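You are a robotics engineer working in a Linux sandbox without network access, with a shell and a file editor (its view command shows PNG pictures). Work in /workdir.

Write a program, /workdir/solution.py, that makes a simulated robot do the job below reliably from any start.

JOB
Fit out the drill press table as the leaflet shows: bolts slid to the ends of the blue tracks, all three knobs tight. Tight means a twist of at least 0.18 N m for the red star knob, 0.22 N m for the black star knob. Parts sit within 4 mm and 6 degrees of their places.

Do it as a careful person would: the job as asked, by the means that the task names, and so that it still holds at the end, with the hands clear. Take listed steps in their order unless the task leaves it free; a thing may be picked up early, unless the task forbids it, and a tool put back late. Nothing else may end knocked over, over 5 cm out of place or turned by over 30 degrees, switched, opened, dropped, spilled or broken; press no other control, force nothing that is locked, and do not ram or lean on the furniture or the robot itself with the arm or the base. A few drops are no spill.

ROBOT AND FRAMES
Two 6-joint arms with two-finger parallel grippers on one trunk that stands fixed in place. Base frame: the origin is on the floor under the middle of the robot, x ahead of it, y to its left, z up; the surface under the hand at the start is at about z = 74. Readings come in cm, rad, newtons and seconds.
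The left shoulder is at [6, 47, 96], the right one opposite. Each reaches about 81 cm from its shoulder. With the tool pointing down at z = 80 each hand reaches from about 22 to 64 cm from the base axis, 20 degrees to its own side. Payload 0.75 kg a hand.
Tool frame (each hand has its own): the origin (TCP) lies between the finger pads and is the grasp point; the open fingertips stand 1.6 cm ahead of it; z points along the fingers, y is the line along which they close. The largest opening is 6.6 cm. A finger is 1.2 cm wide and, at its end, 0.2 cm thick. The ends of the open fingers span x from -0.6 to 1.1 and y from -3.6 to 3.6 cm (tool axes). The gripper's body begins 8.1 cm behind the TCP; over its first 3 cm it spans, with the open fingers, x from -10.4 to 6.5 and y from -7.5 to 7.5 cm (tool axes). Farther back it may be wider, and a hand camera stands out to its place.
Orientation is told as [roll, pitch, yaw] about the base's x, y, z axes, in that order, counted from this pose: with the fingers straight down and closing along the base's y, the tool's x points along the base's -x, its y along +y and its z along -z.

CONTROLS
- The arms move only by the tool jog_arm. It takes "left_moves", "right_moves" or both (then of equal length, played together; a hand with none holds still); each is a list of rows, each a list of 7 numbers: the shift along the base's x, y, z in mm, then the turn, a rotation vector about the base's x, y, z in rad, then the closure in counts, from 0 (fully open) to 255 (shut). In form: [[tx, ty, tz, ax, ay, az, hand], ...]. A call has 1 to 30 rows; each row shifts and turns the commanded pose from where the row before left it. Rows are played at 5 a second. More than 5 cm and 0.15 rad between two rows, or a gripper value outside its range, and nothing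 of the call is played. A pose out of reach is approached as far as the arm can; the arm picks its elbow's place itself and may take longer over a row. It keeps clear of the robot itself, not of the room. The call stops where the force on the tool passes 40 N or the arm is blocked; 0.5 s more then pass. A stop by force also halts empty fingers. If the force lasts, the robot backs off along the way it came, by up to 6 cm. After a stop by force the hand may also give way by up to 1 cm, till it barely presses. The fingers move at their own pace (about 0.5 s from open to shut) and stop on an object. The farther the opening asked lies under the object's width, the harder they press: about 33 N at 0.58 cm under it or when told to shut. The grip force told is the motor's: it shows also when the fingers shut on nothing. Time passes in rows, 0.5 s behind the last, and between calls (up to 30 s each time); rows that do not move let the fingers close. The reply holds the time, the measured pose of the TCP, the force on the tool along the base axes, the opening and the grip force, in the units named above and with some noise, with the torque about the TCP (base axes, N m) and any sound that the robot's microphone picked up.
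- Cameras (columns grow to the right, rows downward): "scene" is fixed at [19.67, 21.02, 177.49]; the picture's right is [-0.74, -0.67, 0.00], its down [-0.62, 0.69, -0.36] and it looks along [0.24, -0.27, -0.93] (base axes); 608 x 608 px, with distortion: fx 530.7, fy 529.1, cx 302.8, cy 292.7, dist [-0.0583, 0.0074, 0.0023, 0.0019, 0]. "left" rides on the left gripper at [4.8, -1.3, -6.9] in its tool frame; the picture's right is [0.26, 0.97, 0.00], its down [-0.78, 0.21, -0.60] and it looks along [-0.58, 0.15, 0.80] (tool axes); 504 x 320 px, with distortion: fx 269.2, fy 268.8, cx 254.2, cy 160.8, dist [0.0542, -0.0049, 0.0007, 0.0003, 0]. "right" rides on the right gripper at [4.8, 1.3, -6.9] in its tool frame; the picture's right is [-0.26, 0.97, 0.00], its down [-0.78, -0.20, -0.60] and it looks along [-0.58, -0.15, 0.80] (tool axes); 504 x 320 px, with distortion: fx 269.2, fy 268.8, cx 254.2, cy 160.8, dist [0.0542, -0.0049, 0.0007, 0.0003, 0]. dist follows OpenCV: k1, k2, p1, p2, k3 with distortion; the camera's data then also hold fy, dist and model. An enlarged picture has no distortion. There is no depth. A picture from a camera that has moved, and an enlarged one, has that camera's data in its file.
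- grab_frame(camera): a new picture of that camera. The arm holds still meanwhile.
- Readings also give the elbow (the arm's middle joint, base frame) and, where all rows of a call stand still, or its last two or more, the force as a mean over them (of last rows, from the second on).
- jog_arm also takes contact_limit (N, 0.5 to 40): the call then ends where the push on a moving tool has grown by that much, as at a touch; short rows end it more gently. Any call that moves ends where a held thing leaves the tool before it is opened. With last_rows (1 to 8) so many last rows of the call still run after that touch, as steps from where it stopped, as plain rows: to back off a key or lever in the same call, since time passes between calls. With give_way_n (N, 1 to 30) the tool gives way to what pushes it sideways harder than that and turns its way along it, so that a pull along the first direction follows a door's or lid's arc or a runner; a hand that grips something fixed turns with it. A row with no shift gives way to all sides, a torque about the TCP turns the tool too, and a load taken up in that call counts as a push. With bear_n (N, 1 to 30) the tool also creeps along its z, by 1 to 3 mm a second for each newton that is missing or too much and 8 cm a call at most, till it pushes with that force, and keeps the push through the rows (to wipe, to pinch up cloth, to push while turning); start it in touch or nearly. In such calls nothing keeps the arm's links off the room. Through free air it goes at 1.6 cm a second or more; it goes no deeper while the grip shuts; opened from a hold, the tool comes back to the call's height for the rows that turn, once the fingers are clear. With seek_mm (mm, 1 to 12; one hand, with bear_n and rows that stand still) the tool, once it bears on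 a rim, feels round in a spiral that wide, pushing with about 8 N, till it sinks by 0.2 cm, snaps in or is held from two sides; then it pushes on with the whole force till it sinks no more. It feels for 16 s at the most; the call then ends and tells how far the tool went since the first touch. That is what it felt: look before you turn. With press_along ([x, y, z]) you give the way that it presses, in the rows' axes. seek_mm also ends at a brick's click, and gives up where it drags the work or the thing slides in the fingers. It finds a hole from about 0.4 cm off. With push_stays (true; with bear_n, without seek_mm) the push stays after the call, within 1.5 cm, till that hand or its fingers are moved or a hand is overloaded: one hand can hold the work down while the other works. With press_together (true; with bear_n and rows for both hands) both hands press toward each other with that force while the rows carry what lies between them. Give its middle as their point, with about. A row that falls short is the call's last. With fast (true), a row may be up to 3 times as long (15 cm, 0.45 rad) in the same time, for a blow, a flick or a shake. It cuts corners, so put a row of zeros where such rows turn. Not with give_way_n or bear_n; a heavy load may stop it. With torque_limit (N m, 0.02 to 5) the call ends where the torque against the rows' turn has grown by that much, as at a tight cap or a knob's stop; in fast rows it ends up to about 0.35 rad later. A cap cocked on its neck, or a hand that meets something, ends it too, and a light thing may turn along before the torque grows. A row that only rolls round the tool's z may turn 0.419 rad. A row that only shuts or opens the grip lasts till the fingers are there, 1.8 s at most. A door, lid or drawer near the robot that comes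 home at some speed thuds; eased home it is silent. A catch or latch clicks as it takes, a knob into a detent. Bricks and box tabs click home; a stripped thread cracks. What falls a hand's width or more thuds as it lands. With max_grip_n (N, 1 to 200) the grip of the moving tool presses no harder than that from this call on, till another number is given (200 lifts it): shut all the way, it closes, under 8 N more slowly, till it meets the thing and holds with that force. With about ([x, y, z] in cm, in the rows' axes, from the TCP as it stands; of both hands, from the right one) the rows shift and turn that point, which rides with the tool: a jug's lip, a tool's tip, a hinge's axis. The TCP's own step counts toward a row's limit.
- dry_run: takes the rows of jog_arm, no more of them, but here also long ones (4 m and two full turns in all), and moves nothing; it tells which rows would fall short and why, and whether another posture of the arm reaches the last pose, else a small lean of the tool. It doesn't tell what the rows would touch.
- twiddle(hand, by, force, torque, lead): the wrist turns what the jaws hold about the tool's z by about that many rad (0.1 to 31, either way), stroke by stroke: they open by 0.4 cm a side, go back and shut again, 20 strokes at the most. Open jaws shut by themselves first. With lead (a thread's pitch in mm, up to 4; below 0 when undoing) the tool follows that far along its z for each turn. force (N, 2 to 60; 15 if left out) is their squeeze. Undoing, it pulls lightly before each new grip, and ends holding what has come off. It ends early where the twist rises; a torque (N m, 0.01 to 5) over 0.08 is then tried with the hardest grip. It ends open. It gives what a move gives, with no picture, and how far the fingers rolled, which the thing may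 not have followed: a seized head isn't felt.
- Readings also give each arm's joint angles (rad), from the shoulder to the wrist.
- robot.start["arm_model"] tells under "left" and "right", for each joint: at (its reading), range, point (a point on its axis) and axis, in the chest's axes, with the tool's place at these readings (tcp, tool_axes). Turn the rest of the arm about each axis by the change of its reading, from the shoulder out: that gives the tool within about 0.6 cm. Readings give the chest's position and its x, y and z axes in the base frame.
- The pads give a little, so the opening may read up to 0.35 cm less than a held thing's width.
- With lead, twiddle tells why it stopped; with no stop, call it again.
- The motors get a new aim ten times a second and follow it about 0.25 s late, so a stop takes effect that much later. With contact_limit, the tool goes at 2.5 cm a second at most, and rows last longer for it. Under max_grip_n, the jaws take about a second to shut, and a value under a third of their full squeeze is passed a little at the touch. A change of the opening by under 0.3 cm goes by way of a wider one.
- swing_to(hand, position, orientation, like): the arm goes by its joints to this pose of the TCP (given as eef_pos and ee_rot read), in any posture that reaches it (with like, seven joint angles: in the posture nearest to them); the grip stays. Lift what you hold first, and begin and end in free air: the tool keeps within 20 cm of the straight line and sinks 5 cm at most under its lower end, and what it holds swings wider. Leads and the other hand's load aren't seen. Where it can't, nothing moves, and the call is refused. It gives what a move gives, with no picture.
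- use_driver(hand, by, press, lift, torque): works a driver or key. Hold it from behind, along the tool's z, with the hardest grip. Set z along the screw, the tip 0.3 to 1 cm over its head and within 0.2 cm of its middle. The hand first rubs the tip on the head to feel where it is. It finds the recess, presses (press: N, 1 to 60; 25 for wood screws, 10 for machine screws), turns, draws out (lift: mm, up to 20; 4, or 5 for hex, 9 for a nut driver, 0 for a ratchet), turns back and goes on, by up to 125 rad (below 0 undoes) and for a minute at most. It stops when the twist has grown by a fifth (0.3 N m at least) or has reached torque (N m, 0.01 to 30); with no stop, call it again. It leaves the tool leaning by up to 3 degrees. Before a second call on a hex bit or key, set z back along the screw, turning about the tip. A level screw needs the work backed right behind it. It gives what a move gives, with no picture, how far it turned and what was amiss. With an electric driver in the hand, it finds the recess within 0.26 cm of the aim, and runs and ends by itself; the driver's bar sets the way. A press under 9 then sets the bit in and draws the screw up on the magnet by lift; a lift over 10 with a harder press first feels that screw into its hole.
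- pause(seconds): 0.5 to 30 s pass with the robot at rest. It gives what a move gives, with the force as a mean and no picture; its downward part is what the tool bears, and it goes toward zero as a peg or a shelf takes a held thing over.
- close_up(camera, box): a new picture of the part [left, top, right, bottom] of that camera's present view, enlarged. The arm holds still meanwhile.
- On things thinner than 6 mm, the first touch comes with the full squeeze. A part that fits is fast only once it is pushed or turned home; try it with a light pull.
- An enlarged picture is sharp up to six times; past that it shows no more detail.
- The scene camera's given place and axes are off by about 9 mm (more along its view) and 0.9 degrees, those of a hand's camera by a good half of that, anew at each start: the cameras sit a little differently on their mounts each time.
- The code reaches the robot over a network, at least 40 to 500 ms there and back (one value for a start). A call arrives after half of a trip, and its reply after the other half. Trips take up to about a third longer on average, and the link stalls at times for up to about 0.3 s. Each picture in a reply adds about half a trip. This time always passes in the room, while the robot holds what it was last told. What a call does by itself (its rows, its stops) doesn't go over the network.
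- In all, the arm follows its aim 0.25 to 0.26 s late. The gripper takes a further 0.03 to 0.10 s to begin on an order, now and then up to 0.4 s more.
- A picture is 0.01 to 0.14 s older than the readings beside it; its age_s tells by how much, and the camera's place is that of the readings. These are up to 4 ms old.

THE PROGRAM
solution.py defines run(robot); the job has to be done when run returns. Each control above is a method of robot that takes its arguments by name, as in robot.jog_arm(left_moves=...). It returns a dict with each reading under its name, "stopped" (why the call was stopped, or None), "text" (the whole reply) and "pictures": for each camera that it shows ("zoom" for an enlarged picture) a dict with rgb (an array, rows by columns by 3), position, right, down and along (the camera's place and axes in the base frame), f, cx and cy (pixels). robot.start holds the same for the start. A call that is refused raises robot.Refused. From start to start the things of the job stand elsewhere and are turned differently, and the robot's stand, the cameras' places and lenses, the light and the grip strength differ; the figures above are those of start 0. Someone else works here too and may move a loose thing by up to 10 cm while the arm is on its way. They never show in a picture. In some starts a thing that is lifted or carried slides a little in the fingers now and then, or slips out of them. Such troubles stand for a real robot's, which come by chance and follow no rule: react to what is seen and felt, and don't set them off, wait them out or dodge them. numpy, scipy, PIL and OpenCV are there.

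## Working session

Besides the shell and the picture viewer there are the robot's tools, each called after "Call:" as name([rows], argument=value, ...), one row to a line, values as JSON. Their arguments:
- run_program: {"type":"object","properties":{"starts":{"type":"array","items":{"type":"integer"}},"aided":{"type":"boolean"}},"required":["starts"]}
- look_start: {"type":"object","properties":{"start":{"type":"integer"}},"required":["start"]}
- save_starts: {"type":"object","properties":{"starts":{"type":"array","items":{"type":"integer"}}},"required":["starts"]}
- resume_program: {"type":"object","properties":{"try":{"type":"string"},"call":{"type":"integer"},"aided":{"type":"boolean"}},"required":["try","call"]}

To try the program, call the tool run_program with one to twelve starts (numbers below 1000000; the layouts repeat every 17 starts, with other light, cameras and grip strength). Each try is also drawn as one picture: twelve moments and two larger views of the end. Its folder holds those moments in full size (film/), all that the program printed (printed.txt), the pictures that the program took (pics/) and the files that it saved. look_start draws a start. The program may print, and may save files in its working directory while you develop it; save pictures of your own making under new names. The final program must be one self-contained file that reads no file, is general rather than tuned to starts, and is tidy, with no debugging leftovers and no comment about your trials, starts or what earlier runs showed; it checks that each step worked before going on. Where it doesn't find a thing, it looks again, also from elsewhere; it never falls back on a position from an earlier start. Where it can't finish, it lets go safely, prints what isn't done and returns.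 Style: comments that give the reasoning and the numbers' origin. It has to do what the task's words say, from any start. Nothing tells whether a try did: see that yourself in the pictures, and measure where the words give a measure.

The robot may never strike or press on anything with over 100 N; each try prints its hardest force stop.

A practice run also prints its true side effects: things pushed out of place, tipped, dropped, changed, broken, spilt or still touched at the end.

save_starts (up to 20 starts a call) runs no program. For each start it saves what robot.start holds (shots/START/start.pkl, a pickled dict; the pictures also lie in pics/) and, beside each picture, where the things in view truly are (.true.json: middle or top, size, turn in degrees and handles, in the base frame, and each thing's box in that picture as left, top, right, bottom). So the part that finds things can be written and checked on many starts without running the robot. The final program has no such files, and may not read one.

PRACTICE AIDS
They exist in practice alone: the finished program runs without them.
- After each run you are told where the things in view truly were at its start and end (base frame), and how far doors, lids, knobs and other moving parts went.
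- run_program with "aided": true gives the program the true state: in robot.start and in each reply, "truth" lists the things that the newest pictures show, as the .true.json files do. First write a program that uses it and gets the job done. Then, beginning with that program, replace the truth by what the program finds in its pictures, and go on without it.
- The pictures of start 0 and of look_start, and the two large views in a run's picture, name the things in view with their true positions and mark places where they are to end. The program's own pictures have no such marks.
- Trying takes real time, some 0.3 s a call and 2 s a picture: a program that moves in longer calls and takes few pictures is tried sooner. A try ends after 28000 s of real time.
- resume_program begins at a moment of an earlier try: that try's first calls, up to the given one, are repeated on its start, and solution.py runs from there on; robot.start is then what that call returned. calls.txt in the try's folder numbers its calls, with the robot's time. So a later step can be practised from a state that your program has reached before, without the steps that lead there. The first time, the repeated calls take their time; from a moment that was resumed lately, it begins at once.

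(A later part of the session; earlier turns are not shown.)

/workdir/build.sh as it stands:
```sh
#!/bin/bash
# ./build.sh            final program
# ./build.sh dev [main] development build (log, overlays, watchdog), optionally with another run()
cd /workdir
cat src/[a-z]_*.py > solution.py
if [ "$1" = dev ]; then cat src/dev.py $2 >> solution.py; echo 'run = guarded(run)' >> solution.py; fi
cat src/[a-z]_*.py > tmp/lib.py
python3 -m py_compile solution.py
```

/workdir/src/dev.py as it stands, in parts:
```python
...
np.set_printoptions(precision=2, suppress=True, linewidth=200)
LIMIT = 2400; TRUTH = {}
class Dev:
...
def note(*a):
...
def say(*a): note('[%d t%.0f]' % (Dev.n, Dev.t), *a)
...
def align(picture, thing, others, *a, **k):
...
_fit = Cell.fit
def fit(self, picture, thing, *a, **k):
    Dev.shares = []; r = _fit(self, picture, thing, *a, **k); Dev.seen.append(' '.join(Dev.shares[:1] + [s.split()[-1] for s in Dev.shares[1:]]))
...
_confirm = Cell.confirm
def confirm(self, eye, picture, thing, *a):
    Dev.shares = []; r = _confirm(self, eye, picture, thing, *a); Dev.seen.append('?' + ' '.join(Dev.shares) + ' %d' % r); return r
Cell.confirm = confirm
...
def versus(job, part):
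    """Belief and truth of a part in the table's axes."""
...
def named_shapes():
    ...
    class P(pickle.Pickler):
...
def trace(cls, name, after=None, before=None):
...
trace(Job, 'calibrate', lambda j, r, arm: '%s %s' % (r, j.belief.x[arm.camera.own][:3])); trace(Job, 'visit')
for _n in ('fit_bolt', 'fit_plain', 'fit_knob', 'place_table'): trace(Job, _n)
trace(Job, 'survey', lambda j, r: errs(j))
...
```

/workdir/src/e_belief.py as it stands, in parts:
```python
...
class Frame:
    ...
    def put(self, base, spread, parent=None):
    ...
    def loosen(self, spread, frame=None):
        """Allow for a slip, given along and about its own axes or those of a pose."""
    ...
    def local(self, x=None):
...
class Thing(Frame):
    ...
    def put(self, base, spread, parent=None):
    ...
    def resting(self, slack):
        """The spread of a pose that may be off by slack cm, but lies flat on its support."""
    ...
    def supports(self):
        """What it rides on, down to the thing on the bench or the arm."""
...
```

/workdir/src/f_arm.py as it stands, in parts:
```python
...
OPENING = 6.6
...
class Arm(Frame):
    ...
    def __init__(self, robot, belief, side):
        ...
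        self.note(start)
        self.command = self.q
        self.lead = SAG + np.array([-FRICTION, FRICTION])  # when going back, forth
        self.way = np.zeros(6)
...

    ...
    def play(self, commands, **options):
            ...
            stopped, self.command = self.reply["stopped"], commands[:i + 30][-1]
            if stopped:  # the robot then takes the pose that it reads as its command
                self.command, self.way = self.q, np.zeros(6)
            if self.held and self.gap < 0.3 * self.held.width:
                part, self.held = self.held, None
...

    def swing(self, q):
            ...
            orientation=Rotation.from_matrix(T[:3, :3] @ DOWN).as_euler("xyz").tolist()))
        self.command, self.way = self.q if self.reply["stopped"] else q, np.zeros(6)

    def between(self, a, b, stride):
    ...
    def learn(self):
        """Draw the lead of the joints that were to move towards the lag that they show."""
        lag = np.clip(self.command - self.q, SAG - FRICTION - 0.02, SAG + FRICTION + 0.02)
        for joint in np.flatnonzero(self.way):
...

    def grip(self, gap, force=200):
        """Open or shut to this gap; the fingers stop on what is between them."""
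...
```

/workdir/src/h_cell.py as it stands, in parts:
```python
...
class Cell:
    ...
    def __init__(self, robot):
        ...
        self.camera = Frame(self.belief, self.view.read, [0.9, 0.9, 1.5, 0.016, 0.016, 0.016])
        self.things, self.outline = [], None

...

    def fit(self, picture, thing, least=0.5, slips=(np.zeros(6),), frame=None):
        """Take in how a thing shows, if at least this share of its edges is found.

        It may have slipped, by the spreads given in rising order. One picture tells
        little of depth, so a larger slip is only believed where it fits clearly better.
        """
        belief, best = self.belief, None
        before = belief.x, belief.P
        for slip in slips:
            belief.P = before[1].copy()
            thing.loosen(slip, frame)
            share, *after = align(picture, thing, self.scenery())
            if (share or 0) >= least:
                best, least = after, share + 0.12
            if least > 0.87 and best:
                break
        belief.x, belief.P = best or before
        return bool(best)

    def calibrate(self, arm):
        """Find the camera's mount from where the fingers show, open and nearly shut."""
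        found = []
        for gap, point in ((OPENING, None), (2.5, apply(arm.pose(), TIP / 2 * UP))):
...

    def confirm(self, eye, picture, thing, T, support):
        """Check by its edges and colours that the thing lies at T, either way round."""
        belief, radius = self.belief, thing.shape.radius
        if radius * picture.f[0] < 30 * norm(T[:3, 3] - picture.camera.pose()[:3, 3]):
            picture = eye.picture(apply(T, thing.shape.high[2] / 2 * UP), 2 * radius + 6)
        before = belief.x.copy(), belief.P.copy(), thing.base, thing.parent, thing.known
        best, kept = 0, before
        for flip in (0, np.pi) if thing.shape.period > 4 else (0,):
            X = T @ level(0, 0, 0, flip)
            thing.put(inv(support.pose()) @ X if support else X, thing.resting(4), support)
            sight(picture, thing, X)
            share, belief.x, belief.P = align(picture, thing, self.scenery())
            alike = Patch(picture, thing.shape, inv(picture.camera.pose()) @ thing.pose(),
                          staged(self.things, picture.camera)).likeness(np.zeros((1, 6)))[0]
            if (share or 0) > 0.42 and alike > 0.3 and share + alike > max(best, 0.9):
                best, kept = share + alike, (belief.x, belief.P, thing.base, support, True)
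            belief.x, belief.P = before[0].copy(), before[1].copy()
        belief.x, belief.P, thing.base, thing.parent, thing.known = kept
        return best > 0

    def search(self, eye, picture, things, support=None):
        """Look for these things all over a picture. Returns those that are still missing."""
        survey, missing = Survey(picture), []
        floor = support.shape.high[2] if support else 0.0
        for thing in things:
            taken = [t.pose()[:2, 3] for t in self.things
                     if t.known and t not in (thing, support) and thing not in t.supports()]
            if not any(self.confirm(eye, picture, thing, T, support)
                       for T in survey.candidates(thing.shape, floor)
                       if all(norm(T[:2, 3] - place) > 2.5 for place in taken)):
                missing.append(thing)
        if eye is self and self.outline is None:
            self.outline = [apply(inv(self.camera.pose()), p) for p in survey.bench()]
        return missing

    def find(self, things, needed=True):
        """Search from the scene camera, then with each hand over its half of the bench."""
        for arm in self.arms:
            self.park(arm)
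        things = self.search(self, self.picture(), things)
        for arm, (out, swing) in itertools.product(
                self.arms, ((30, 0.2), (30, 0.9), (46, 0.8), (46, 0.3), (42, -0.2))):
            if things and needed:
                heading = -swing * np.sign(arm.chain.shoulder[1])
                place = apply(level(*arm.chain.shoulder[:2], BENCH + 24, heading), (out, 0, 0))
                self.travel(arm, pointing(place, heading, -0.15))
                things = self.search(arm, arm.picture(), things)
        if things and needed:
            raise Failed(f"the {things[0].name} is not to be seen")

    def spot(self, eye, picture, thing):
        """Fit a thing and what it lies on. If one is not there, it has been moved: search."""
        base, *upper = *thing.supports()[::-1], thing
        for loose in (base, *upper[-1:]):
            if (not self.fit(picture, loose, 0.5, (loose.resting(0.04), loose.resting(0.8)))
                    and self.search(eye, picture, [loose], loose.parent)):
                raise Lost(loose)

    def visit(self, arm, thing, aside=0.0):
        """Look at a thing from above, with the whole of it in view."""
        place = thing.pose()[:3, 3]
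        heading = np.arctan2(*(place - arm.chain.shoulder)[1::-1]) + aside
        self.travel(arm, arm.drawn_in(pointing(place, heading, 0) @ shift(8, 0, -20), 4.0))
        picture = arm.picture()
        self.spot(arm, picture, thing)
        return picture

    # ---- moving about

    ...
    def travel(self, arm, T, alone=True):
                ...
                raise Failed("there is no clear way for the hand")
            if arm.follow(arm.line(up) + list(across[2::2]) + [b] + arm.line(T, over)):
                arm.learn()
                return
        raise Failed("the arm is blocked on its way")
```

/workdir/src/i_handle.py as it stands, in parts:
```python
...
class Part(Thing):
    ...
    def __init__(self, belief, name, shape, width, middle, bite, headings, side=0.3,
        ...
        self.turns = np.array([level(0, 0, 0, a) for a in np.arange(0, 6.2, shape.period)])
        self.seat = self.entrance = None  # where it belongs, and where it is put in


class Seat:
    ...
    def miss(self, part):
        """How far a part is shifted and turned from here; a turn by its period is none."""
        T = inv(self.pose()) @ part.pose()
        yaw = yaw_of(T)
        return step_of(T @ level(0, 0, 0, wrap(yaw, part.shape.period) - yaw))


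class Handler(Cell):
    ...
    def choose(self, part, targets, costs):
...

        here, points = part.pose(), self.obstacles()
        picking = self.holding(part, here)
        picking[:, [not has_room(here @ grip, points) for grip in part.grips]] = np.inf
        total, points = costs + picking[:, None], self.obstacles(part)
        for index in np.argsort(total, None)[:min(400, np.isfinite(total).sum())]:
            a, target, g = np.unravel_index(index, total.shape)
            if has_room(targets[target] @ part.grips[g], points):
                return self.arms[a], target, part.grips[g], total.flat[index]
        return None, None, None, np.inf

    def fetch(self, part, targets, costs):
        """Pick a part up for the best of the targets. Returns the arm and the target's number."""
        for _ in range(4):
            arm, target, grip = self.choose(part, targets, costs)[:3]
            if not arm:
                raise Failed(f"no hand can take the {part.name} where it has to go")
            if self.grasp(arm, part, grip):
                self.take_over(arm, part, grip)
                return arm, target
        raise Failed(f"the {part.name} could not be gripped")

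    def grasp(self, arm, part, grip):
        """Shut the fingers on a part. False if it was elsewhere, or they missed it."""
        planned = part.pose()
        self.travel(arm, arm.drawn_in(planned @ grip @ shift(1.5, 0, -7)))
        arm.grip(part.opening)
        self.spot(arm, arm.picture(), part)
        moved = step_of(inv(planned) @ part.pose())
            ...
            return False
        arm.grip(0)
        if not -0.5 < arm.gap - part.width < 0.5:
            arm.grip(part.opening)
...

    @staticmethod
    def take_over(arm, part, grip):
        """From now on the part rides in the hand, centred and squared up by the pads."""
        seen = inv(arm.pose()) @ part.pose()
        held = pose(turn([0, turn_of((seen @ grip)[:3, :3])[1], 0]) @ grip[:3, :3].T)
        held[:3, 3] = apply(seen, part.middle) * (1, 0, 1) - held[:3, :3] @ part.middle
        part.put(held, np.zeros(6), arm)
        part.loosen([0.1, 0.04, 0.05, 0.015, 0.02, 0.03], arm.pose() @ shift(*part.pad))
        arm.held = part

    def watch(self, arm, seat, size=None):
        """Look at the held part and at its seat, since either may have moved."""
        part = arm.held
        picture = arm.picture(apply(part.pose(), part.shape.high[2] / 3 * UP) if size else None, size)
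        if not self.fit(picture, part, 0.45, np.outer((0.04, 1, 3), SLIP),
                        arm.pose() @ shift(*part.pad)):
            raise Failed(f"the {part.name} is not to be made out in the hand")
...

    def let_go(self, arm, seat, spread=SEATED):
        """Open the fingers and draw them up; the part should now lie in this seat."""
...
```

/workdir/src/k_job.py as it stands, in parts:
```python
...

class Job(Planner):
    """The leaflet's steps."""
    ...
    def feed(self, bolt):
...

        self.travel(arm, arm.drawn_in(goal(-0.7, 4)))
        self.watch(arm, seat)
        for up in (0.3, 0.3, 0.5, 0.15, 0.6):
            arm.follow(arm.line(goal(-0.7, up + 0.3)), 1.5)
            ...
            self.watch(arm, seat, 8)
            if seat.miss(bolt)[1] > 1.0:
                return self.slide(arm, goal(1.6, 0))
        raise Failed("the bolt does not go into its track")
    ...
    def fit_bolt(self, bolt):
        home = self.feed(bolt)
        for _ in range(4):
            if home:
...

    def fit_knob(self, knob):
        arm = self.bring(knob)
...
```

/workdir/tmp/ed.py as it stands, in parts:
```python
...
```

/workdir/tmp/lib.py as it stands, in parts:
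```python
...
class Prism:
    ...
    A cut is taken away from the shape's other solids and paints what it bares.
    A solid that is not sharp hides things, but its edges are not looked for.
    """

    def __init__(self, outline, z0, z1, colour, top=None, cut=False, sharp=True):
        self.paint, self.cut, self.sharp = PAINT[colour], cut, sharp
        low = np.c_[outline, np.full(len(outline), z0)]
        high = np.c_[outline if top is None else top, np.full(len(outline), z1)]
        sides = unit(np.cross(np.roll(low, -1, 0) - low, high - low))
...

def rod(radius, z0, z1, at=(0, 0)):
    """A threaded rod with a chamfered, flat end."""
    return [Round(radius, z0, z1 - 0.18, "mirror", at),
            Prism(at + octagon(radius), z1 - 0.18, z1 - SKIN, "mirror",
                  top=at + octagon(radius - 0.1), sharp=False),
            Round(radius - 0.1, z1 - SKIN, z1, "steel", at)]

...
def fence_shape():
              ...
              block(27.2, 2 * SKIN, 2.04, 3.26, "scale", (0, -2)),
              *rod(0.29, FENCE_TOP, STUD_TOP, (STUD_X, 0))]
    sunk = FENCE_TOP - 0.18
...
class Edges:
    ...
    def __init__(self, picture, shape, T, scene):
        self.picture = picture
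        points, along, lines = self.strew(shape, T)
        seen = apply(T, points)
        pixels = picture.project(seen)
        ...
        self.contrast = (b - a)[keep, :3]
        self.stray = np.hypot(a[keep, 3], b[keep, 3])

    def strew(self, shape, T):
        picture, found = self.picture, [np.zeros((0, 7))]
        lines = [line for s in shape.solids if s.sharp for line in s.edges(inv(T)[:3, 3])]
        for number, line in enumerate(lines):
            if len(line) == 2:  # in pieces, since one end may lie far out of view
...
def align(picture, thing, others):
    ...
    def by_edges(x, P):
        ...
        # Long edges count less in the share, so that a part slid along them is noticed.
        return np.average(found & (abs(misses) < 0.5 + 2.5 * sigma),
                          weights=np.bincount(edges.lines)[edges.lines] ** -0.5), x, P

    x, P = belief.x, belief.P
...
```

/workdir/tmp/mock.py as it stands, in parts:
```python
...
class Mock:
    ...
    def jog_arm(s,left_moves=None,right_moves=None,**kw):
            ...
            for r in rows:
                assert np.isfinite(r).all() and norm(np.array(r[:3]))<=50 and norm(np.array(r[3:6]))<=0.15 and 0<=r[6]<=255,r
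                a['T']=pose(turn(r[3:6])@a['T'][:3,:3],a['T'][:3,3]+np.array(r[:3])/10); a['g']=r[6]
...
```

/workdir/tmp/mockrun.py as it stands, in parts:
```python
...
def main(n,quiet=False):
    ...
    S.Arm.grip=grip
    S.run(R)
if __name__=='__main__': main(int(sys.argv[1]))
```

View /workdir/tmp/m.png

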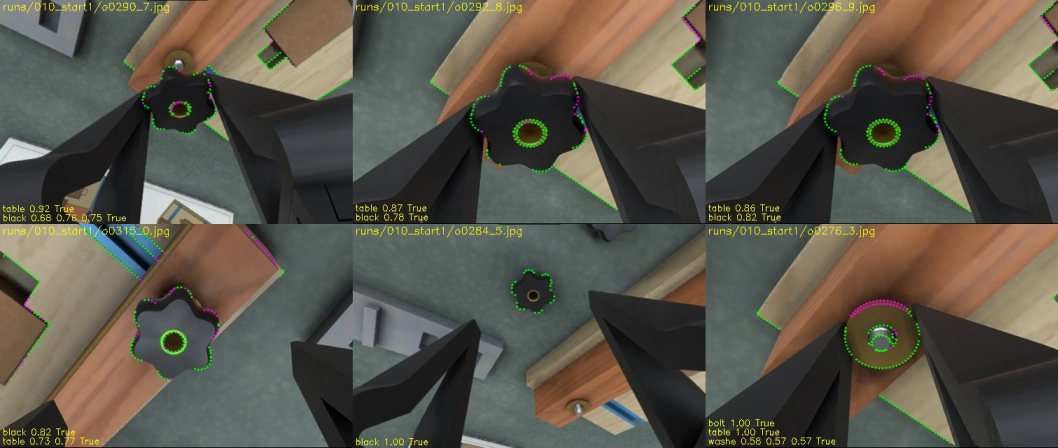

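```bash
cd /workdir; cp -r src tmp/src_v10; PYTHONPATH=tmp python3 - <<'E'
from ed import *
# --- telling solids
sub('b_solid.py','''    A solid that is not sharp hides things, but its edges are not looked for.
    """

    def __init__(self, outline, z0, z1, colour, top=None, cut=False, sharp=True):
        self.paint, self.cut, self.sharp = PAINT[colour], cut, sharp
''','''    A solid that is not sharp hides things, but its edges are not looked for.
    A telling one must be found, as it alone shows which way round its shape is.
    """

    def __init__(self, outline, z0, z1, colour, top=None, cut=False, sharp=True, telling=False):
        self.paint, self.cut, self.sharp, self.telling = PAINT[colour], cut, sharp, telling
''')
sub('c_parts.py','''def rod(radius, z0, z1, at=(0, 0)):''','''def rod(radius, z0, z1, at=(0, 0), **kind):''')
sub('c_parts.py','''"mirror", at),
            Prism(at''','''"mirror", at, **kind),
            Prism(at''')
sub('c_parts.py','''z1 - SKIN, z1, "steel", at)]''','''z1 - SKIN, z1, "steel", at, **kind)]''')
sub('c_parts.py','''(STUD_X, 0))]''','''(STUD_X, 0), telling=True)]''')
sub('d_edges.py','''        self.stray = np.hypot(a[keep, 3], b[keep, 3])
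''','''        self.stray = np.hypot(a[keep, 3], b[keep, 3])
        self.telling = np.array([s.telling for s, _ in outlines])[self.lines]
''')
sub('d_edges.py','''        points, along, lines = self.strew(shape, T)
''','''        outlines = [(s, line) for s in shape.solids if s.sharp for line in s.edges(inv(T)[:3, 3])]
        points, along, lines = self.strew(outlines, T)
''')
sub('d_edges.py','''    def strew(self, shape, T):
        picture, found = self.picture, [np.zeros((0, 7))]
        lines = [line for s in shape.solids if s.sharp for line in s.edges(inv(T)[:3, 3])]
        for number, line in enumerate(lines):''','''    def strew(self, outlines, T):
        picture, found = self.picture, [np.zeros((0, 7))]
        for number, (_, line) in enumerate(outlines):''')
sub('e_belief.py','''        return np.average(found & (abs(misses) < 0.5 + 2.5 * sigma),
                          weights=np.bincount(edges.lines)[edges.lines] ** -0.5), x, P
''','''        found &= abs(misses) < 0.5 + 2.5 * sigma
        share = np.average(found, weights=np.bincount(edges.lines)[edges.lines] ** -0.5)
        if edges.telling.sum() > 7:
            share = min(share, 0.25 + found[edges.telling].mean())
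        return share, x, P
''')
E
./build.sh dev; cat tmp/replay.py; cat > tmp/stud.py <<'E'
"""share of the stud's points in recorded fence pictures"""
from redo import *
import lib
_E=S.Edges; last=[]
class E(_E):
    def __init__(s,*a): super().__init__(*a); last[:]=[s]
S.Edges=E
for n,sh in S.named_shapes().items(): pass
_a=S.align
def al(picture,thing,others):
    r=_a(picture,thing,others)
    if thing.name=='fence' and r[0] is not None:
        e=last[0]; back=S.inv(picture.camera.pose(r[1])); T=back@thing.pose(r[1])
        e=_E(picture,thing.shape,T,S.staged([thing]+[t for t in others if t is not thing],picture.camera,r[1])); e.scan(3); off,ok=e.pick(np.zeros(len(e.points)),1.5)
        ok&=abs(off)<1.3
        print('   fence share %.2f all %.2f stud n=%d %.2f'%(r[0],ok.mean(),e.telling.sum(),ok[e.telling].mean() if e.telling.any() else -1))
    return r
S.align=al; S.say=lambda *a:None
for f in sorted(glob.glob('/workdir/runs/010_*/s*_[gwiv]*.pkl')):
    job,name,a,k=load(f)
    th=a[0].held if name=='watch' else a[1]
    if th.name!='fence': continue
    print(f[14:])
    try: getattr(job,name)(*a,**k)
    except Exception as e: print('  ',repr(e)[:80])
E
cd tmp; timeout 500 python3 stud.py 2>&1 | grep -v "^   #" | tr '\n' ' ' | sed 's/010_/\n/g; s/   fence share//g'
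```

```text
"""A robot that serves a run's logged replies, from any call on."""
import pickle,json,glob,os,sys,numpy as np
from PIL import Image
def picture(f):
    d=json.load(open(f[:-4]+'.json')); d['rgb']=np.array(Image.open(f).convert('RGB')); return d
class End(BaseException): pass
class Replay:
    class Refused(Exception): pass
    def __init__(s,run,at=0):
        s.dir=glob.glob('/workdir/runs/%s'%run)[0]; s.log=pickle.load(open(s.dir+'/log.pkl','rb')); s.i=at
        fs=sorted(glob.glob(s.dir+'/pics/*.png'),key=lambda f:int(os.path.basename(f).split('_')[0]))
        s.start=dict(s.log[0][2],text='',pictures={k:picture(s.dir+'/pics/000_%s.png'%k) for k in ('left','right','scene')})
        s.files=dict(zip([i for i,l in enumerate(s.log) if l[0] in ('grab_frame','close_up')],fs[3:]))
    def __getattr__(s,name):
        def call(**kw):
            if name in ('grab_frame','close_up'):
                nxt=[i for i in s.files if i>s.i]
                if not nxt: raise End()
                s.i=nxt[0]; return dict(s.log[s.i][2],text='',pictures={'zoom' if name=='close_up' else kw['camera']:picture(s.files[s.i])})
            if s.i+1>=len(s.log): raise End()
            if s.i+1 not in s.files: s.i+=1
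            j=s.i
            while j in s.files: j-=1
            return dict(s.log[j][2],text='')
        return call
if __name__=='__main__':
    run=sys.argv[1]; R=Replay(run); src=open(R.dir+'/solution.py').read().split('# ================================================================ development only')[0]
    os.chdir(R.dir); g={'__name__':'sol'}; exec(src+open('/workdir/src/dev.py').read().replace("pickle.dump(Dev.log, open('log.pkl', 'wb'))","pass"),g); g['guarded'](g['run'])(R)

start1/s0021_visit.pkl  0.88 all 0.96 stud n=10 1.00 
start1/s0191_grasp.pkl  0.75 all 0.77 stud n=26 0.92  0.75 all 0.77 stud n=26 0.92  0.73 all 0.70 stud n=27 1.00  0.74 all 0.70 stud n=27 1.00 
start1/s0202_watch.pkl  0.80 all 0.70 stud n=54 1.00 
start1/s0204_watch.pkl  0.79 all 0.65 stud n=54 0.96 
start1/s0212_watch.pkl  0.78 all 0.65 stud n=54 0.96 
start1/s0216_watch.pkl  0.76 all 0.61 stud n=53 1.00 
start1/s0220_inspect.pkl  0.96 all 0.98 stud n=15 0.93 
start2/s0047_visit.pkl  0.78 all 0.94 stud n=6 1.00 
start5/s0023_visit.pkl  0.51 all 0.75 stud n=7 0.43  0.52 all 0.73 stud n=7 0.29 
start5/s0173_grasp.pkl  0.55 all 0.87 stud n=20 0.30  0.60 all 0.87 stud n=20 0.30  0.44 all 0.82 stud n=26 0.23  0.52 all 0.83 stud n=26 0.27 
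start5/s0182_watch.pkl  0.50 all 0.51 stud n=30 0.23  0.54 all 0.52 stud n=29 0.34  0.48 all 0.46 stud n=31 0.26 
start5/s0184_watch.pkl  0.64 all 0.69 stud n=30 0.37  0.67 all 0.68 stud n=32 0.34  0.66 all 0.70 stud n=32 0.34 
start5/s0188_watch.pkl  0.22 all 0.12 stud n=30 0.27  0.65 all 0.65 stud n=24 0.46  0.69 all 0.67 stud n=24 0.46 
start5/s0192_watch.pkl  0.68 all 0.70 stud n=21 0.43  0.74 all 0.70 stud n=20 0.50  0.77 all 0.75 stud n=18 0.67 
start5/s0196_inspect.pkl  0.51 all 0.60 stud n=10 0.70  0.64 all 0.59 stud n=12 0.67 
start7/s0023_visit.pkl  0.80 all 0.92 stud n=6 1.00 
start9/s0028_visit.pkl  0.70 all 0.85 stud n=12 0.83  0.70 all 0.85 stud n=12 0.83 
```

```bash
cd /workdir; PYTHONPATH=tmp python3 - <<'E'
from ed import *
sub('e_belief.py','''            share = min(share, 0.25 + found[edges.telling].mean())
''','''            # Where there is only wood, its grain passes for a third of these points.
            share = min(share, max(0.01, 1.5 * found[edges.telling].mean() - 0.5))
''')
# --- arm
sub('f_arm.py','''        self.command = self.q
        self.lead =''','''        self.command, self.adrift = self.q, False  # adrift: the command is only roughly known
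        self.lead =''')
sub('f_arm.py','''            if stopped:  # the robot then takes the pose that it reads as its command
                self.command, self.way = self.q, np.zeros(6)
''','''            if stopped:  # the robot then takes a pose near the one it reads as its command
                self.command, self.way, self.adrift = self.q, np.zeros(6), True
''')
sub('f_arm.py','''        self.command, self.way = self.q if self.reply["stopped"] else q, np.zeros(6)
''','''        self.adrift = bool(self.reply["stopped"])
        self.command, self.way = self.q if self.adrift else q, np.zeros(6)
''')
sub('f_arm.py','SAG - FRICTION - 0.02, SAG + FRICTION + 0.02','SAG - FRICTION - 0.03, SAG + FRICTION + 0.03')
sub('f_arm.py','''    def grip(self, gap''','''    def roll(self, by, pace=0.4):
        """Turn the last joint alone, by pace rad to a row, and stand still for two rows."""
        share = np.r_[np.linspace(0, 1, int(abs(by) / pace) + 2)[1:], 1, 1]
        return self.play(list(self.command + np.outer(share, by * np.eye(6)[5])))

    def twist(self):
        """The torque against a clockwise turn of the fingers, as the motors tell it."""
        return -np.dot(self.reply[self.side + "_torque"], self.pose()[:3, 2])

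    def sees(self, T, point):
        """Whether a point would show well inside the picture with the tool at T."""
        return self.view.shows(self.view.project(apply(inv(T @ self.camera.local()), point)), 50)

    def grip(self, gap''')
# --- cell
between('h_cell.py','    def fit(self','    def calibrate','''    def fit(self, picture, thing, least=0.5, slips=(np.zeros(6),), frame=None):
        """Take in how a thing shows, if at least this share of its edges is found.

        It may have slipped, by the spreads given in rising order. One picture tells
        little of depth, so a larger slip is only believed where it fits clearly better.
        Returns whether it was found, or None if the picture does not cover its place.
        """
        belief, best, shares = self.belief, None, []
        before = belief.x, belief.P
        for slip in slips:
            belief.P = before[1].copy()
            thing.loosen(slip, frame)
            share, *after = align(picture, thing, self.scenery())
            shares.append(share)
            if (share or 0) >= least:
                best, least = after, share + 0.12
            if least > 0.87 and best or shares[0] is None:
                break
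        belief.x, belief.P = best or before
        return None if shares[0] is None else bool(best)

''')
between('h_cell.py','    def confirm(self','    def find(','''    def confirm(self, eye, picture, thing, T, support):
        """Score by edges and colours that the thing lies at T, either way round.

        Returns the score, which is 2 at best, and the state of the belief if it does.
        """
        belief, shape, pictures = self.belief, thing.shape, [picture]
        middle = apply(T, shape.high[2] / 2 * UP)
        if shape.radius * picture.f[0] < 30 * norm(middle - picture.camera.pose()[:3, 3]):
            pictures = [eye.picture(middle, 2 * shape.radius + 6)]
        elif any(solid.telling for solid in shape.solids):
            pictures.append(eye.picture(middle, 12))
        before, results = self.state(thing), [(0, None)]
        for flip in (0, np.pi) if shape.period > 4 else (0,):
            X = T @ level(0, 0, 0, flip)
            thing.put(inv(support.pose()) @ X if support else X, thing.resting(4), support)
            sight(pictures[0], thing, X)
            least = 1
            for shot in pictures:
                share, belief.x, belief.P = align(shot, thing, self.scenery())
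                least = min(least, share or 0)
            alike = Patch(pictures[0], shape, inv(picture.camera.pose()) @ thing.pose(),
                          staged(self.things, picture.camera)).likeness(np.zeros((1, 6)))[0]
            if least > 0.42 and alike > 0.3:
                results.append((least + alike, self.state(thing)))
            self.restore(thing, before)
        return max(results, key=lambda result: result[0])

    def state(self, thing):
        return self.belief.x.copy(), self.belief.P.copy(), thing.base, thing.parent, thing.known

    def restore(self, thing, state):
        self.belief.x, self.belief.P = state[0].copy(), state[1].copy()
        thing.base, thing.parent, thing.known = state[2:]

    def search(self, eye, picture, things, support=None):
        """Look for these things all over a picture. Returns those that are still missing."""
        survey, missing = Survey(picture), []
        floor = support.shape.high[2] if support else 0.0
        for thing in things:
            others = [t for t in self.things
                      if t.known and t not in (thing, support) and thing not in t.supports()]
            best, kept = 0.9, None
            for T in survey.candidates(thing.shape, floor):
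                # The leaflet's drawings look like the parts, and one knob like the other.
                ray = apply(inv(picture.camera.pose()), T[None, :3, 3] + thing.shape.high[2] * UP)
                if (best < 1.45 and render(staged(others, picture.camera), ray)[0][0] == FAR
                        and all(norm(T[:3, 3] - t.pose()[:3, 3]) > 2.5 for t in others)):
                    score, state = self.confirm(eye, picture, thing, T, support)
                    if score > best:
                        best, kept = score, state
            if kept:
                self.restore(thing, kept)
            else:
                missing.append(thing)
        if eye is self and self.outline is None:
            self.outline = [apply(inv(self.camera.pose()), p) for p in survey.bench()]
        return missing

''')
between('h_cell.py','    def find(','    def visit(','''    def find(self, things, needed=True):
        """Search from the scene camera, then with each hand over its half of the bench."""
        def scan(eye, missing):
            picture = eye.picture()
            missing = self.search(eye, picture, missing)
            small = [thing for thing in missing if thing.shape.radius < 5]
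            if small and self.table.known:  # they may have fallen on the table
                self.search(eye, picture, small, self.table)
            return [thing for thing in missing if not thing.known]

        for thing in things:
            thing.known = False
        for arm in self.arms:
            self.park(arm)
        things = scan(self, things)
        for arm, (out, swing) in itertools.product(
                self.arms, ((30, 0.2), (30, 0.9), (46, 0.8), (46, 0.3), (42, -0.2))):
            if things and needed:
                heading = -swing * np.sign(arm.chain.shoulder[1])
                place = apply(level(*arm.chain.shoulder[:2], BENCH + 24, heading), (out, 0, 0))
                self.travel(arm, pointing(place, heading, -0.15))
                things = scan(arm, things)
        if things and needed:
            raise Failed(f"the {things[0].name} is not to be seen")

    def spot(self, picture, thing):
        """Fit a thing and what it lies on, and notice if one of them has been moved."""
        base, *upper = *thing.supports()[::-1], thing
        for loose in (base, *upper[-1:]):
            if self.fit(picture, loose, 0.5, (loose.resting(0.04), loose.resting(0.8))) is False:
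                raise Lost(loose)

''')
sub('h_cell.py','self.things, self.outline = [], None','self.things, self.table, self.outline = [], None, None')
sub('h_cell.py','self.spot(arm, picture, thing)','self.spot(picture, thing)')
sub('h_cell.py','''            if arm.follow(arm.line(up) + list(across[2::2]) + [b] + arm.line(T, over)):
                arm.learn()
                return
''','''            way = list(across[2::2]) + [b] + arm.line(T, over)
            if arm.adrift:
                arm.follow(arm.line(up))
                arm.swing(a + SAG)
            else:
                way = arm.line(up) + way
            if arm.follow(way):
                arm.learn()
                return
''')
import re
for f in ('i_handle.py','k_job.py'):
    s=open('src/'+f).read().replace('self.spot(arm, ','self.spot('); open('src/'+f,'w').write(s)
# --- handling
sub('i_handle.py','''        self.seat = self.entrance = None  # where it belongs, and where it is put in
''','''        self.seat = self.entrance = None  # where it belongs, and where it is put in
        self.grip = None  # the number of the grip by which it was last taken
''')
between('i_handle.py','        here, points = part.pose(), self.obstacles()','    def grasp(','''        here, points = part.pose(), self.obstacles()
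        picking = self.holding(part, here)
        if part.parent in self.arms:
            picking[:] = np.inf
            picking[self.arms.index(part.parent), part.grip] = 0
        else:
            picking[:, [not has_room(here @ grip, points) for grip in part.grips]] = np.inf
        total, points = costs + picking[:, None], self.obstacles(part)
        for index in np.argsort(total, None)[:min(400, np.isfinite(total).sum())]:
            a, target, g = np.unravel_index(index, total.shape)
            if has_room(targets[target] @ part.grips[g], points):
                return self.arms[a], target, g, total.flat[index]
        return None, None, None, np.inf

    def fetch(self, part, targets, costs):
        """Pick a part up for the best of the targets. Returns the arm and the target's number."""
        for _ in range(4):
            arm, target, part.grip = self.choose(part, targets, costs)[:3]
            if not arm:
                raise Failed(f"no hand can take the {part.name} where it has to go")
            if arm.held or self.grasp(arm, part, part.grips[part.grip]):
                return arm, target
        raise Failed(f"the {part.name} could not be gripped")

''')
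between('i_handle.py','''        arm.grip(0)
        if not -0.5''','    def watch(','''        return self.shut(arm, part, grip)

    @staticmethod
    def shut(arm, part, grip):
        """If the fingers meet the part, it rides in the hand from now on, squared up by the pads."""
        arm.grip(0)
        if not -0.5 < arm.gap - part.width < 0.5:
            arm.grip(part.opening)
            return False
        seen = inv(arm.pose()) @ part.pose()
        held = pose(turn([0, turn_of((seen @ grip)[:3, :3])[1], 0]) @ grip[:3, :3].T)
        held[:3, 3] = apply(seen, part.middle) * (1, 0, 1) - held[:3, :3] @ part.middle
        part.put(held, np.zeros(6), arm)
        part.loosen([0.1, 0.04, 0.05, 0.015, 0.02, 0.03], arm.pose() @ shift(*part.pad))
        arm.held = part
        return True

''')
between('i_handle.py','    def let_go(','    @staticmethod\n    def close_look','''    @staticmethod
    def release(arm, seat, spread, gap):
        """Open the fingers; the part should now lie in this seat."""
        part, arm.held = arm.held, None
        yaw = yaw_of(inv(seat.pose()) @ part.pose())
        square = part.shape.period > 1.1  # a star or a ring stays turned as it is
        part.put(seat.local @ level(0, 0, 0, yaw - square * wrap(yaw, part.shape.period)),
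                 spread, seat.host)
        arm.grip(gap)

    def let_go(self, arm, seat, spread=SEATED):
        self.release(arm, seat, spread, min(arm.held.width + 1.6, OPENING))
        arm.follow(arm.line(shift(z=4) @ arm.pose()), 1.5)
        arm.grip(OPENING)

''')
# --- job
sub('k_job.py','''        self.travel(arm, arm.drawn_in(goal(-0.7, 4)))
        self.watch(arm, seat)
''','''        mouth = seat.pose(y=HEAD_LENGTH / 2 + 1.5)[:3, 3]
        self.travel(arm, arm.drawn_in(goal(next(
            (y for y in (-0.7, 2, 4, 6) if arm.sees(goal(y, 4), mouth)), 9), 4)))
        self.watch(arm, seat)
        arm.follow(arm.line(arm.drawn_in(goal(-0.7, 2.5))))
''')
sub('k_job.py','''            if seat.miss(bolt)[1] > 1.0:
''','''            if seat.miss(bolt)[1] > 1.0 and seat.miss(bolt)[2] < 0.3:  # on the lips it is 0.7 up
''')
between('k_job.py','    def fit_knob(',None,'''    def stroke(self, arm):
        """Turn the held knob on, to the wrist's end or till it resists. True once it is tight."""
        goal = arm.joints_for(shift(z=-0.1) @ arm.pose())  # it sinks by the thread's pitch
        goal[5] = WRIST
        for _ in range(4):
            free = arm.follow([goal], torque_limit=0.12)
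            say('  stroke', free, 'q6 %.2f tw %.2f' % (arm.q[5], arm.twist()), np.round(arm.reply[arm.side + '_force']), np.rint(1e3 * (arm.command - arm.q)), arm.held.seat.miss(arm.held)[:3])
            if free and arm.twist() < 0.15:
                return False
            for count in range(40):
                if arm.q[5] > WRIST + 0.3:
                    return False
                arm.roll(0.02)
                say('  tighten q6 %.3f tw %.2f' % (arm.q[5], arm.twist()), np.round(arm.reply[arm.side + '_force']), np.rint(1e3 * (arm.command - arm.q)), 'gap %.2f' % arm.gap)
                if arm.twist() > TIGHT:
                    return True
                if count > 4 and arm.twist() < 0.12:
                    break
        return False

    def regrip(self, arm):
        """Let the knob stand on its thread, turn the wrist back, and take it again."""
        knob, seat = arm.held, arm.held.seat
        miss = seat.miss(knob)
        self.release(arm, Seat(seat.host, seat.local @ shift(z=np.clip(miss[2], 0, seat.entry))),
                     SEATED * (1, 1, 5, 2, 2, 3), OPENING)
        arm.roll(-np.round((arm.q[5] + WRIST) / knob.shape.period) * knob.shape.period)
        picture = arm.picture()
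        self.spot(picture, self.table)
        if not self.fit(picture, knob, 0.45, np.outer((0, 1), [0.3, 0.3, 0.3, 0.05, 0.05, 0.2])):
            raise Lost(knob)
        say('  regrip', seat.miss(knob)[:3], versus(self, knob), Dev.seen[-2:])
        grip = min(knob.grips[~knob.leaning],
                   key=lambda grip: norm(arm.miss(knob.pose() @ grip, knob.pad)[3:]))
        # Gripping it a little towards the track's end keeps the bolt there.
        home = np.clip(-(inv(self.table.pose()) @ knob.pose())[1, 3] + FENCE_Y, 0, 0.15)
        arm.settle(shift(*home * self.table.pose()[:3, 1]) @ knob.pose() @ grip, knob.pad,
                   (0.07, 0.07, 0.15), 6)
        if not self.shut(arm, knob, grip):
            raise Lost(knob)

    def fit_knob(self, knob):
        seat = knob.seat
        if knob.parent is seat.host:
            here = knob.pose()[None]
            arm = self.fetch(knob, here, self.holding(knob, here, upright=True))[0]
        else:
            arm = self.bring(knob)
            self.lower(arm, seat)
        for _ in range(20):  # twice as many strokes as the thread is long
            if self.stroke(arm):
                break
            self.regrip(arm)
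        else:
            raise Failed(f"the {knob.name} does not get tight")
        self.let_go(arm, seat, SEATED * (1, 1, 1, 1, 1, 20))
        if not self.inspect(arm, knob, seat):
            raise Failed(f"the {knob.name} does not sit in its place")

    def fit_part(self, part):
        (self.fit_bolt if part.entrance else
         self.fit_knob if part.seat.upright else self.fit_plain)(part)

    # ---- when a step fails

    def recover(self, trouble):
        """Get the hands out of the way, and find again whatever is not where it was."""
        for arm in self.arms:
            part = arm.held
            if part and (part is self.table or norm(part.seat.miss(part)[[0, 2]]) < 0.9):
                host = None if part is self.table else part.seat.host  # it may be caught there
                self.let_go(arm, Seat(host, inv(host.pose()) @ part.pose() if host
                                      else part.pose()), part.resting(0.3))
            elif not part:
                arm.grip(OPENING)
            self.park(arm)
        if isinstance(trouble, Lost):
            self.find([trouble.thing])

    def attempt(self, step, *details):
        for left in range(4, -1, -1):
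            try:
                return step(*details)
            except Failed as trouble:
                if not left:
                    raise
                print(f"Trying again: {trouble}.")
                self.recover(trouble)

    def do(self):
        self.attempt(self.survey)
        self.attempt(self.place_table)
        for part in self.parts:
            self.attempt(self.fit_part, part)
        for arm in self.arms:
            self.park(arm)


def run(robot):
    Job(robot).do()
''')
sub('k_job.py','''class Job(Planner):''','''WRIST = 2.62  # strokes of five sixths of a turn, within the last joint's range of 3.05
TIGHT = 0.4  # N m


class Job(Planner):''')
sub('k_job.py','''        home = self.feed(bolt)
''','''        in_track = bolt.parent is self.table and norm(bolt.seat.miss(bolt)[[0, 2]]) < 0.5
        home = not in_track and self.feed(bolt)
''')
sub('dev.py',"Dev.seen.append('?' + ' '.join(Dev.shares) + ' %d' % r); return r","note('   confirm %s %s %s %.2f' % (thing.name, a[0][:2, 3], ' '.join(s.split()[-1] for s in Dev.shares), r[0])); return r")
sub('dev.py',"LIMIT = 2400","LIMIT = 3600")
sub('dev.py',"for _n in ('fit_bolt',","trace(Job, 'recover', before=lambda j, t: repr(t))\nfor _n in ('fit_bolt',")
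E
python3 - <<'E'
s=open('/workdir/tmp/mockrun.py').read()
s=s.replace("    S.run(R)","""    def twist(a):
        k=a.held; k.n=getattr(k,'n',0)+1; return 0.5 if k.n>8 else 0.03
    S.Arm.twist=twist
    S.run(R)""")
open('/workdir/tmp/mockrun.py','w').write(s)
s=open('/workdir/tmp/mock.py').read()
s=s.replace("norm(np.array(r[3:6]))<=0.15 and","norm(np.array(r[3:6]))<=(0.41 if norm(np.cross(r[3:6],a['T'][:3,2]))<0.002 else 0.15) and")
open('/workdir/tmp/mock.py','w').write(s)
E
./build.sh dev; cd tmp/w; time timeout 280 python3 ../mockrun.py 1 2>&1 | tail -22 | cut -c1-200
```

```text
[277 t477] inspect False [0. 0. 0.] black knob bel [9.5  6.24 7.35] y-19 t0.0 | true-bel [ 0.81 22.37 -6.25] y-2 tilt 0 <>
Trying again: the black knob does not sit in its place.
[277 t477] recover Failed('the black knob does not sit in its place')
[290 t505] grasp right black knob True gap 3.55 lean 0 miss [ 0.   -0.03  0.02] <>
[291 t510]   stroke True q6 2.62 tw 0.50 [0 0 0] [ 1. -7. -5. -2. -1.  2.] [-0.03  0.   -0.18]
[292 t512]   tighten q6 2.640 tw 0.50 [0 0 0] [ 1. -7. -5. -2. -1.  2.] gap 3.55
[297 t517] inspect False [0. 0. 0.] black knob bel [9.5  6.24 7.35] y161 t0.0 | true-bel [ 0.81 22.37 -6.25] y-2 tilt 0 <>
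Trying again: the black knob does not sit in its place.
[297 t517] recover Failed('the black knob does not sit in its place')
[310 t545] grasp right black knob True gap 3.55 lean 0 miss [ 0.   -0.   -0.02] <>
[311 t551]   stroke True q6 2.62 tw 0.50 [0 0 0] [ 1. -8. -5. -2. -1.  2.] [-0.02 -0.03 -0.22]
[312 t552]   tighten q6 2.640 tw 0.50 [0 0 0] [ 1. -8. -5. -2. -1.  2.] gap 3.55
[317 t558] inspect False [0. 0. 0.] black knob bel [9.5  6.24 7.35] y-19 t0.0 | true-bel [ 0.81 22.37 -6.25] y-2 tilt 0 <>
Trying again: the black knob does not sit in its place.
[317 t558] recover Failed('the black knob does not sit in its place')
[330 t585] grasp right black knob True gap 3.55 lean 0 miss [-0.    0.03  0.05] <>
[331 t591]   stroke True q6 2.62 tw 0.50 [0 0 0] [ 1. -8. -5. -1. -1.  2.] [ 0.   -0.09 -0.22]
[332 t592]   tighten q6 2.640 tw 0.50 [0 0 0] [ 1. -8. -5. -1. -1.  2.] gap 3.55
[337 t598] inspect False [0. 0. 0.] black knob bel [9.5  6.24 7.35] y161 t0.0 | true-bel [ 0.81 22.37 -6.25] y-2 tilt 0 <>
Failed('the black knob does not sit in its place') at run:2152 run:2012 do:2006 attempt:1995 fit_part:1973 fit_knob:1970
[337 t598] Failed('the black knob does not sit in its place') at run:2152 run:2012 do:2006 attempt:1995 fit_part:1973 fit_knob:1970
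end; pictures 73 cpu 35 real 37
real	0m39.651s
user	0m34.409s
sys	0m0.653s
```

```bash
cd /workdir; PYTHONPATH=tmp python3 - <<'E'
from ed import *
sub('i_handle.py','''        T = inv(self.pose()) @ part.pose()
        yaw = yaw_of(T)
        return step_of(T @ level(0, 0, 0, wrap(yaw, part.shape.period) - yaw))
''','''        T = inv(self.pose()) @ part.pose()
        return step_of(T @ level(0, 0, 0, part.askew(yaw_of(T)) - yaw_of(T)))
''')
sub('i_handle.py','''from here; a turn by its period is none."""''','''from here."""''')
sub('i_handle.py','''        self.grip = None  # the number of the grip by which it was last taken
''','''        self.grip = None  # the number of the grip by which it was last taken

    def askew(self, yaw):
        """How much of a turn counts. A star or a ring may be turned anyhow."""
        return wrap(yaw, self.shape.period) * (self.shape.period > 1.1)

    def engaged(self):
        """Whether it is a bolt in its track or a knob on its thread, and so cannot be lifted."""
        x, y, z = self.seat.miss(self)[:3]
        if self.entrance:
            return np.hypot(x, z) < 0.5 and 0.5 > y > TRACK_MOUTH - FENCE_Y - 0.5
        return self.seat.upright and np.hypot(x, y) < 0.4 and -0.5 < z < self.seat.entry
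''')
sub('i_handle.py','''        square = part.shape.period > 1.1  # a star or a ring stays turned as it is
        part.put(seat.local @ level(0, 0, 0, yaw - square * wrap(yaw, part.shape.period)),
                 spread, seat.host)
''','''        part.put(seat.local @ level(0, 0, 0, yaw - part.askew(yaw)), spread, seat.host)
''')
sub('k_job.py','''        in_track = bolt.parent is self.table and norm(bolt.seat.miss(bolt)[[0, 2]]) < 0.5
        home = not in_track and self.feed(bolt)
''','''        home = not bolt.engaged() and self.feed(bolt)
''')
sub('k_job.py','if knob.parent is seat.host:','if knob.engaged():')
sub('k_job.py','''            if part and (part is self.table or norm(part.seat.miss(part)[[0, 2]]) < 0.9):
                host = None if part is self.table else part.seat.host  # it may be caught there
''','''            if part and (part is self.table or part.engaged()):
                host = part.seat and part.seat.host
''')
E
./build.sh dev; cd tmp/w; time timeout 280 python3 ../mockrun.py 1 2>&1 | tail -12 | cut -c1-200
```

```text
[350 t625]   stroke True q6 2.62 tw 0.03 [0 0 0] [-0. -7. -6.  2. -2.  2.] [0.01 0.06 0.46]
[353 t630]   regrip [0.   0.   0.46] red knob bel [2.5  6.24 8.74] y155 t0.0 | true-bel [-27.36  34.45  -7.64] y10 tilt 0 []
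[356 t641]   stroke True q6 2.62 tw 0.03 [0 0 0] [-0. -7. -4.  2. -1.  2.] [-0.01 -0.01  0.38]
[359 t646]   regrip [0.   0.   0.38] red knob bel [2.5  6.24 8.66] y-145 t0.0 | true-bel [-27.36  34.45  -7.56] y10 tilt 0 []
[362 t658]   stroke True q6 2.62 tw 0.03 [0 0 0] [-0. -7. -4.  2. -1.  2.] [-0.03 -0.02  0.31]
[365 t663]   regrip [0.   0.   0.31] red knob bel [2.5  6.24 8.59] y-85 t0.0 | true-bel [-27.36  34.45  -7.49] y10 tilt 0 []
[369 t675]   stroke True q6 2.62 tw 0.03 [0 0 0] [ 2. -8. -5.  2. -1.  2.] [-0.04  0.    0.16]
[372 t681]   regrip [0.   0.   0.16] red knob bel [2.5  6.24 8.44] y-25 t0.0 | true-bel [-27.36  34.45  -7.34] y10 tilt 0 []
[376 t693]   stroke True q6 2.62 tw 0.50 [0 0 0] [ 1. -7. -5.  2. -1.  2.] [ 0.02 -0.07  0.  ]
[377 t694]   tighten q6 2.640 tw 0.50 [0 0 0] [ 1. -7. -5.  2. -1.  2.] gap 2.65
[382 t700] inspect True [0. 0. 0.] red knob bel [2.5  6.24 8.28] y33 t0.0 | true-bel [-27.36  34.45  -7.18] y12 tilt 0 <>
end; pictures 88 cpu 40 real 44
real	0m45.341s
user	0m39.422s
sys	0m0.566s
```

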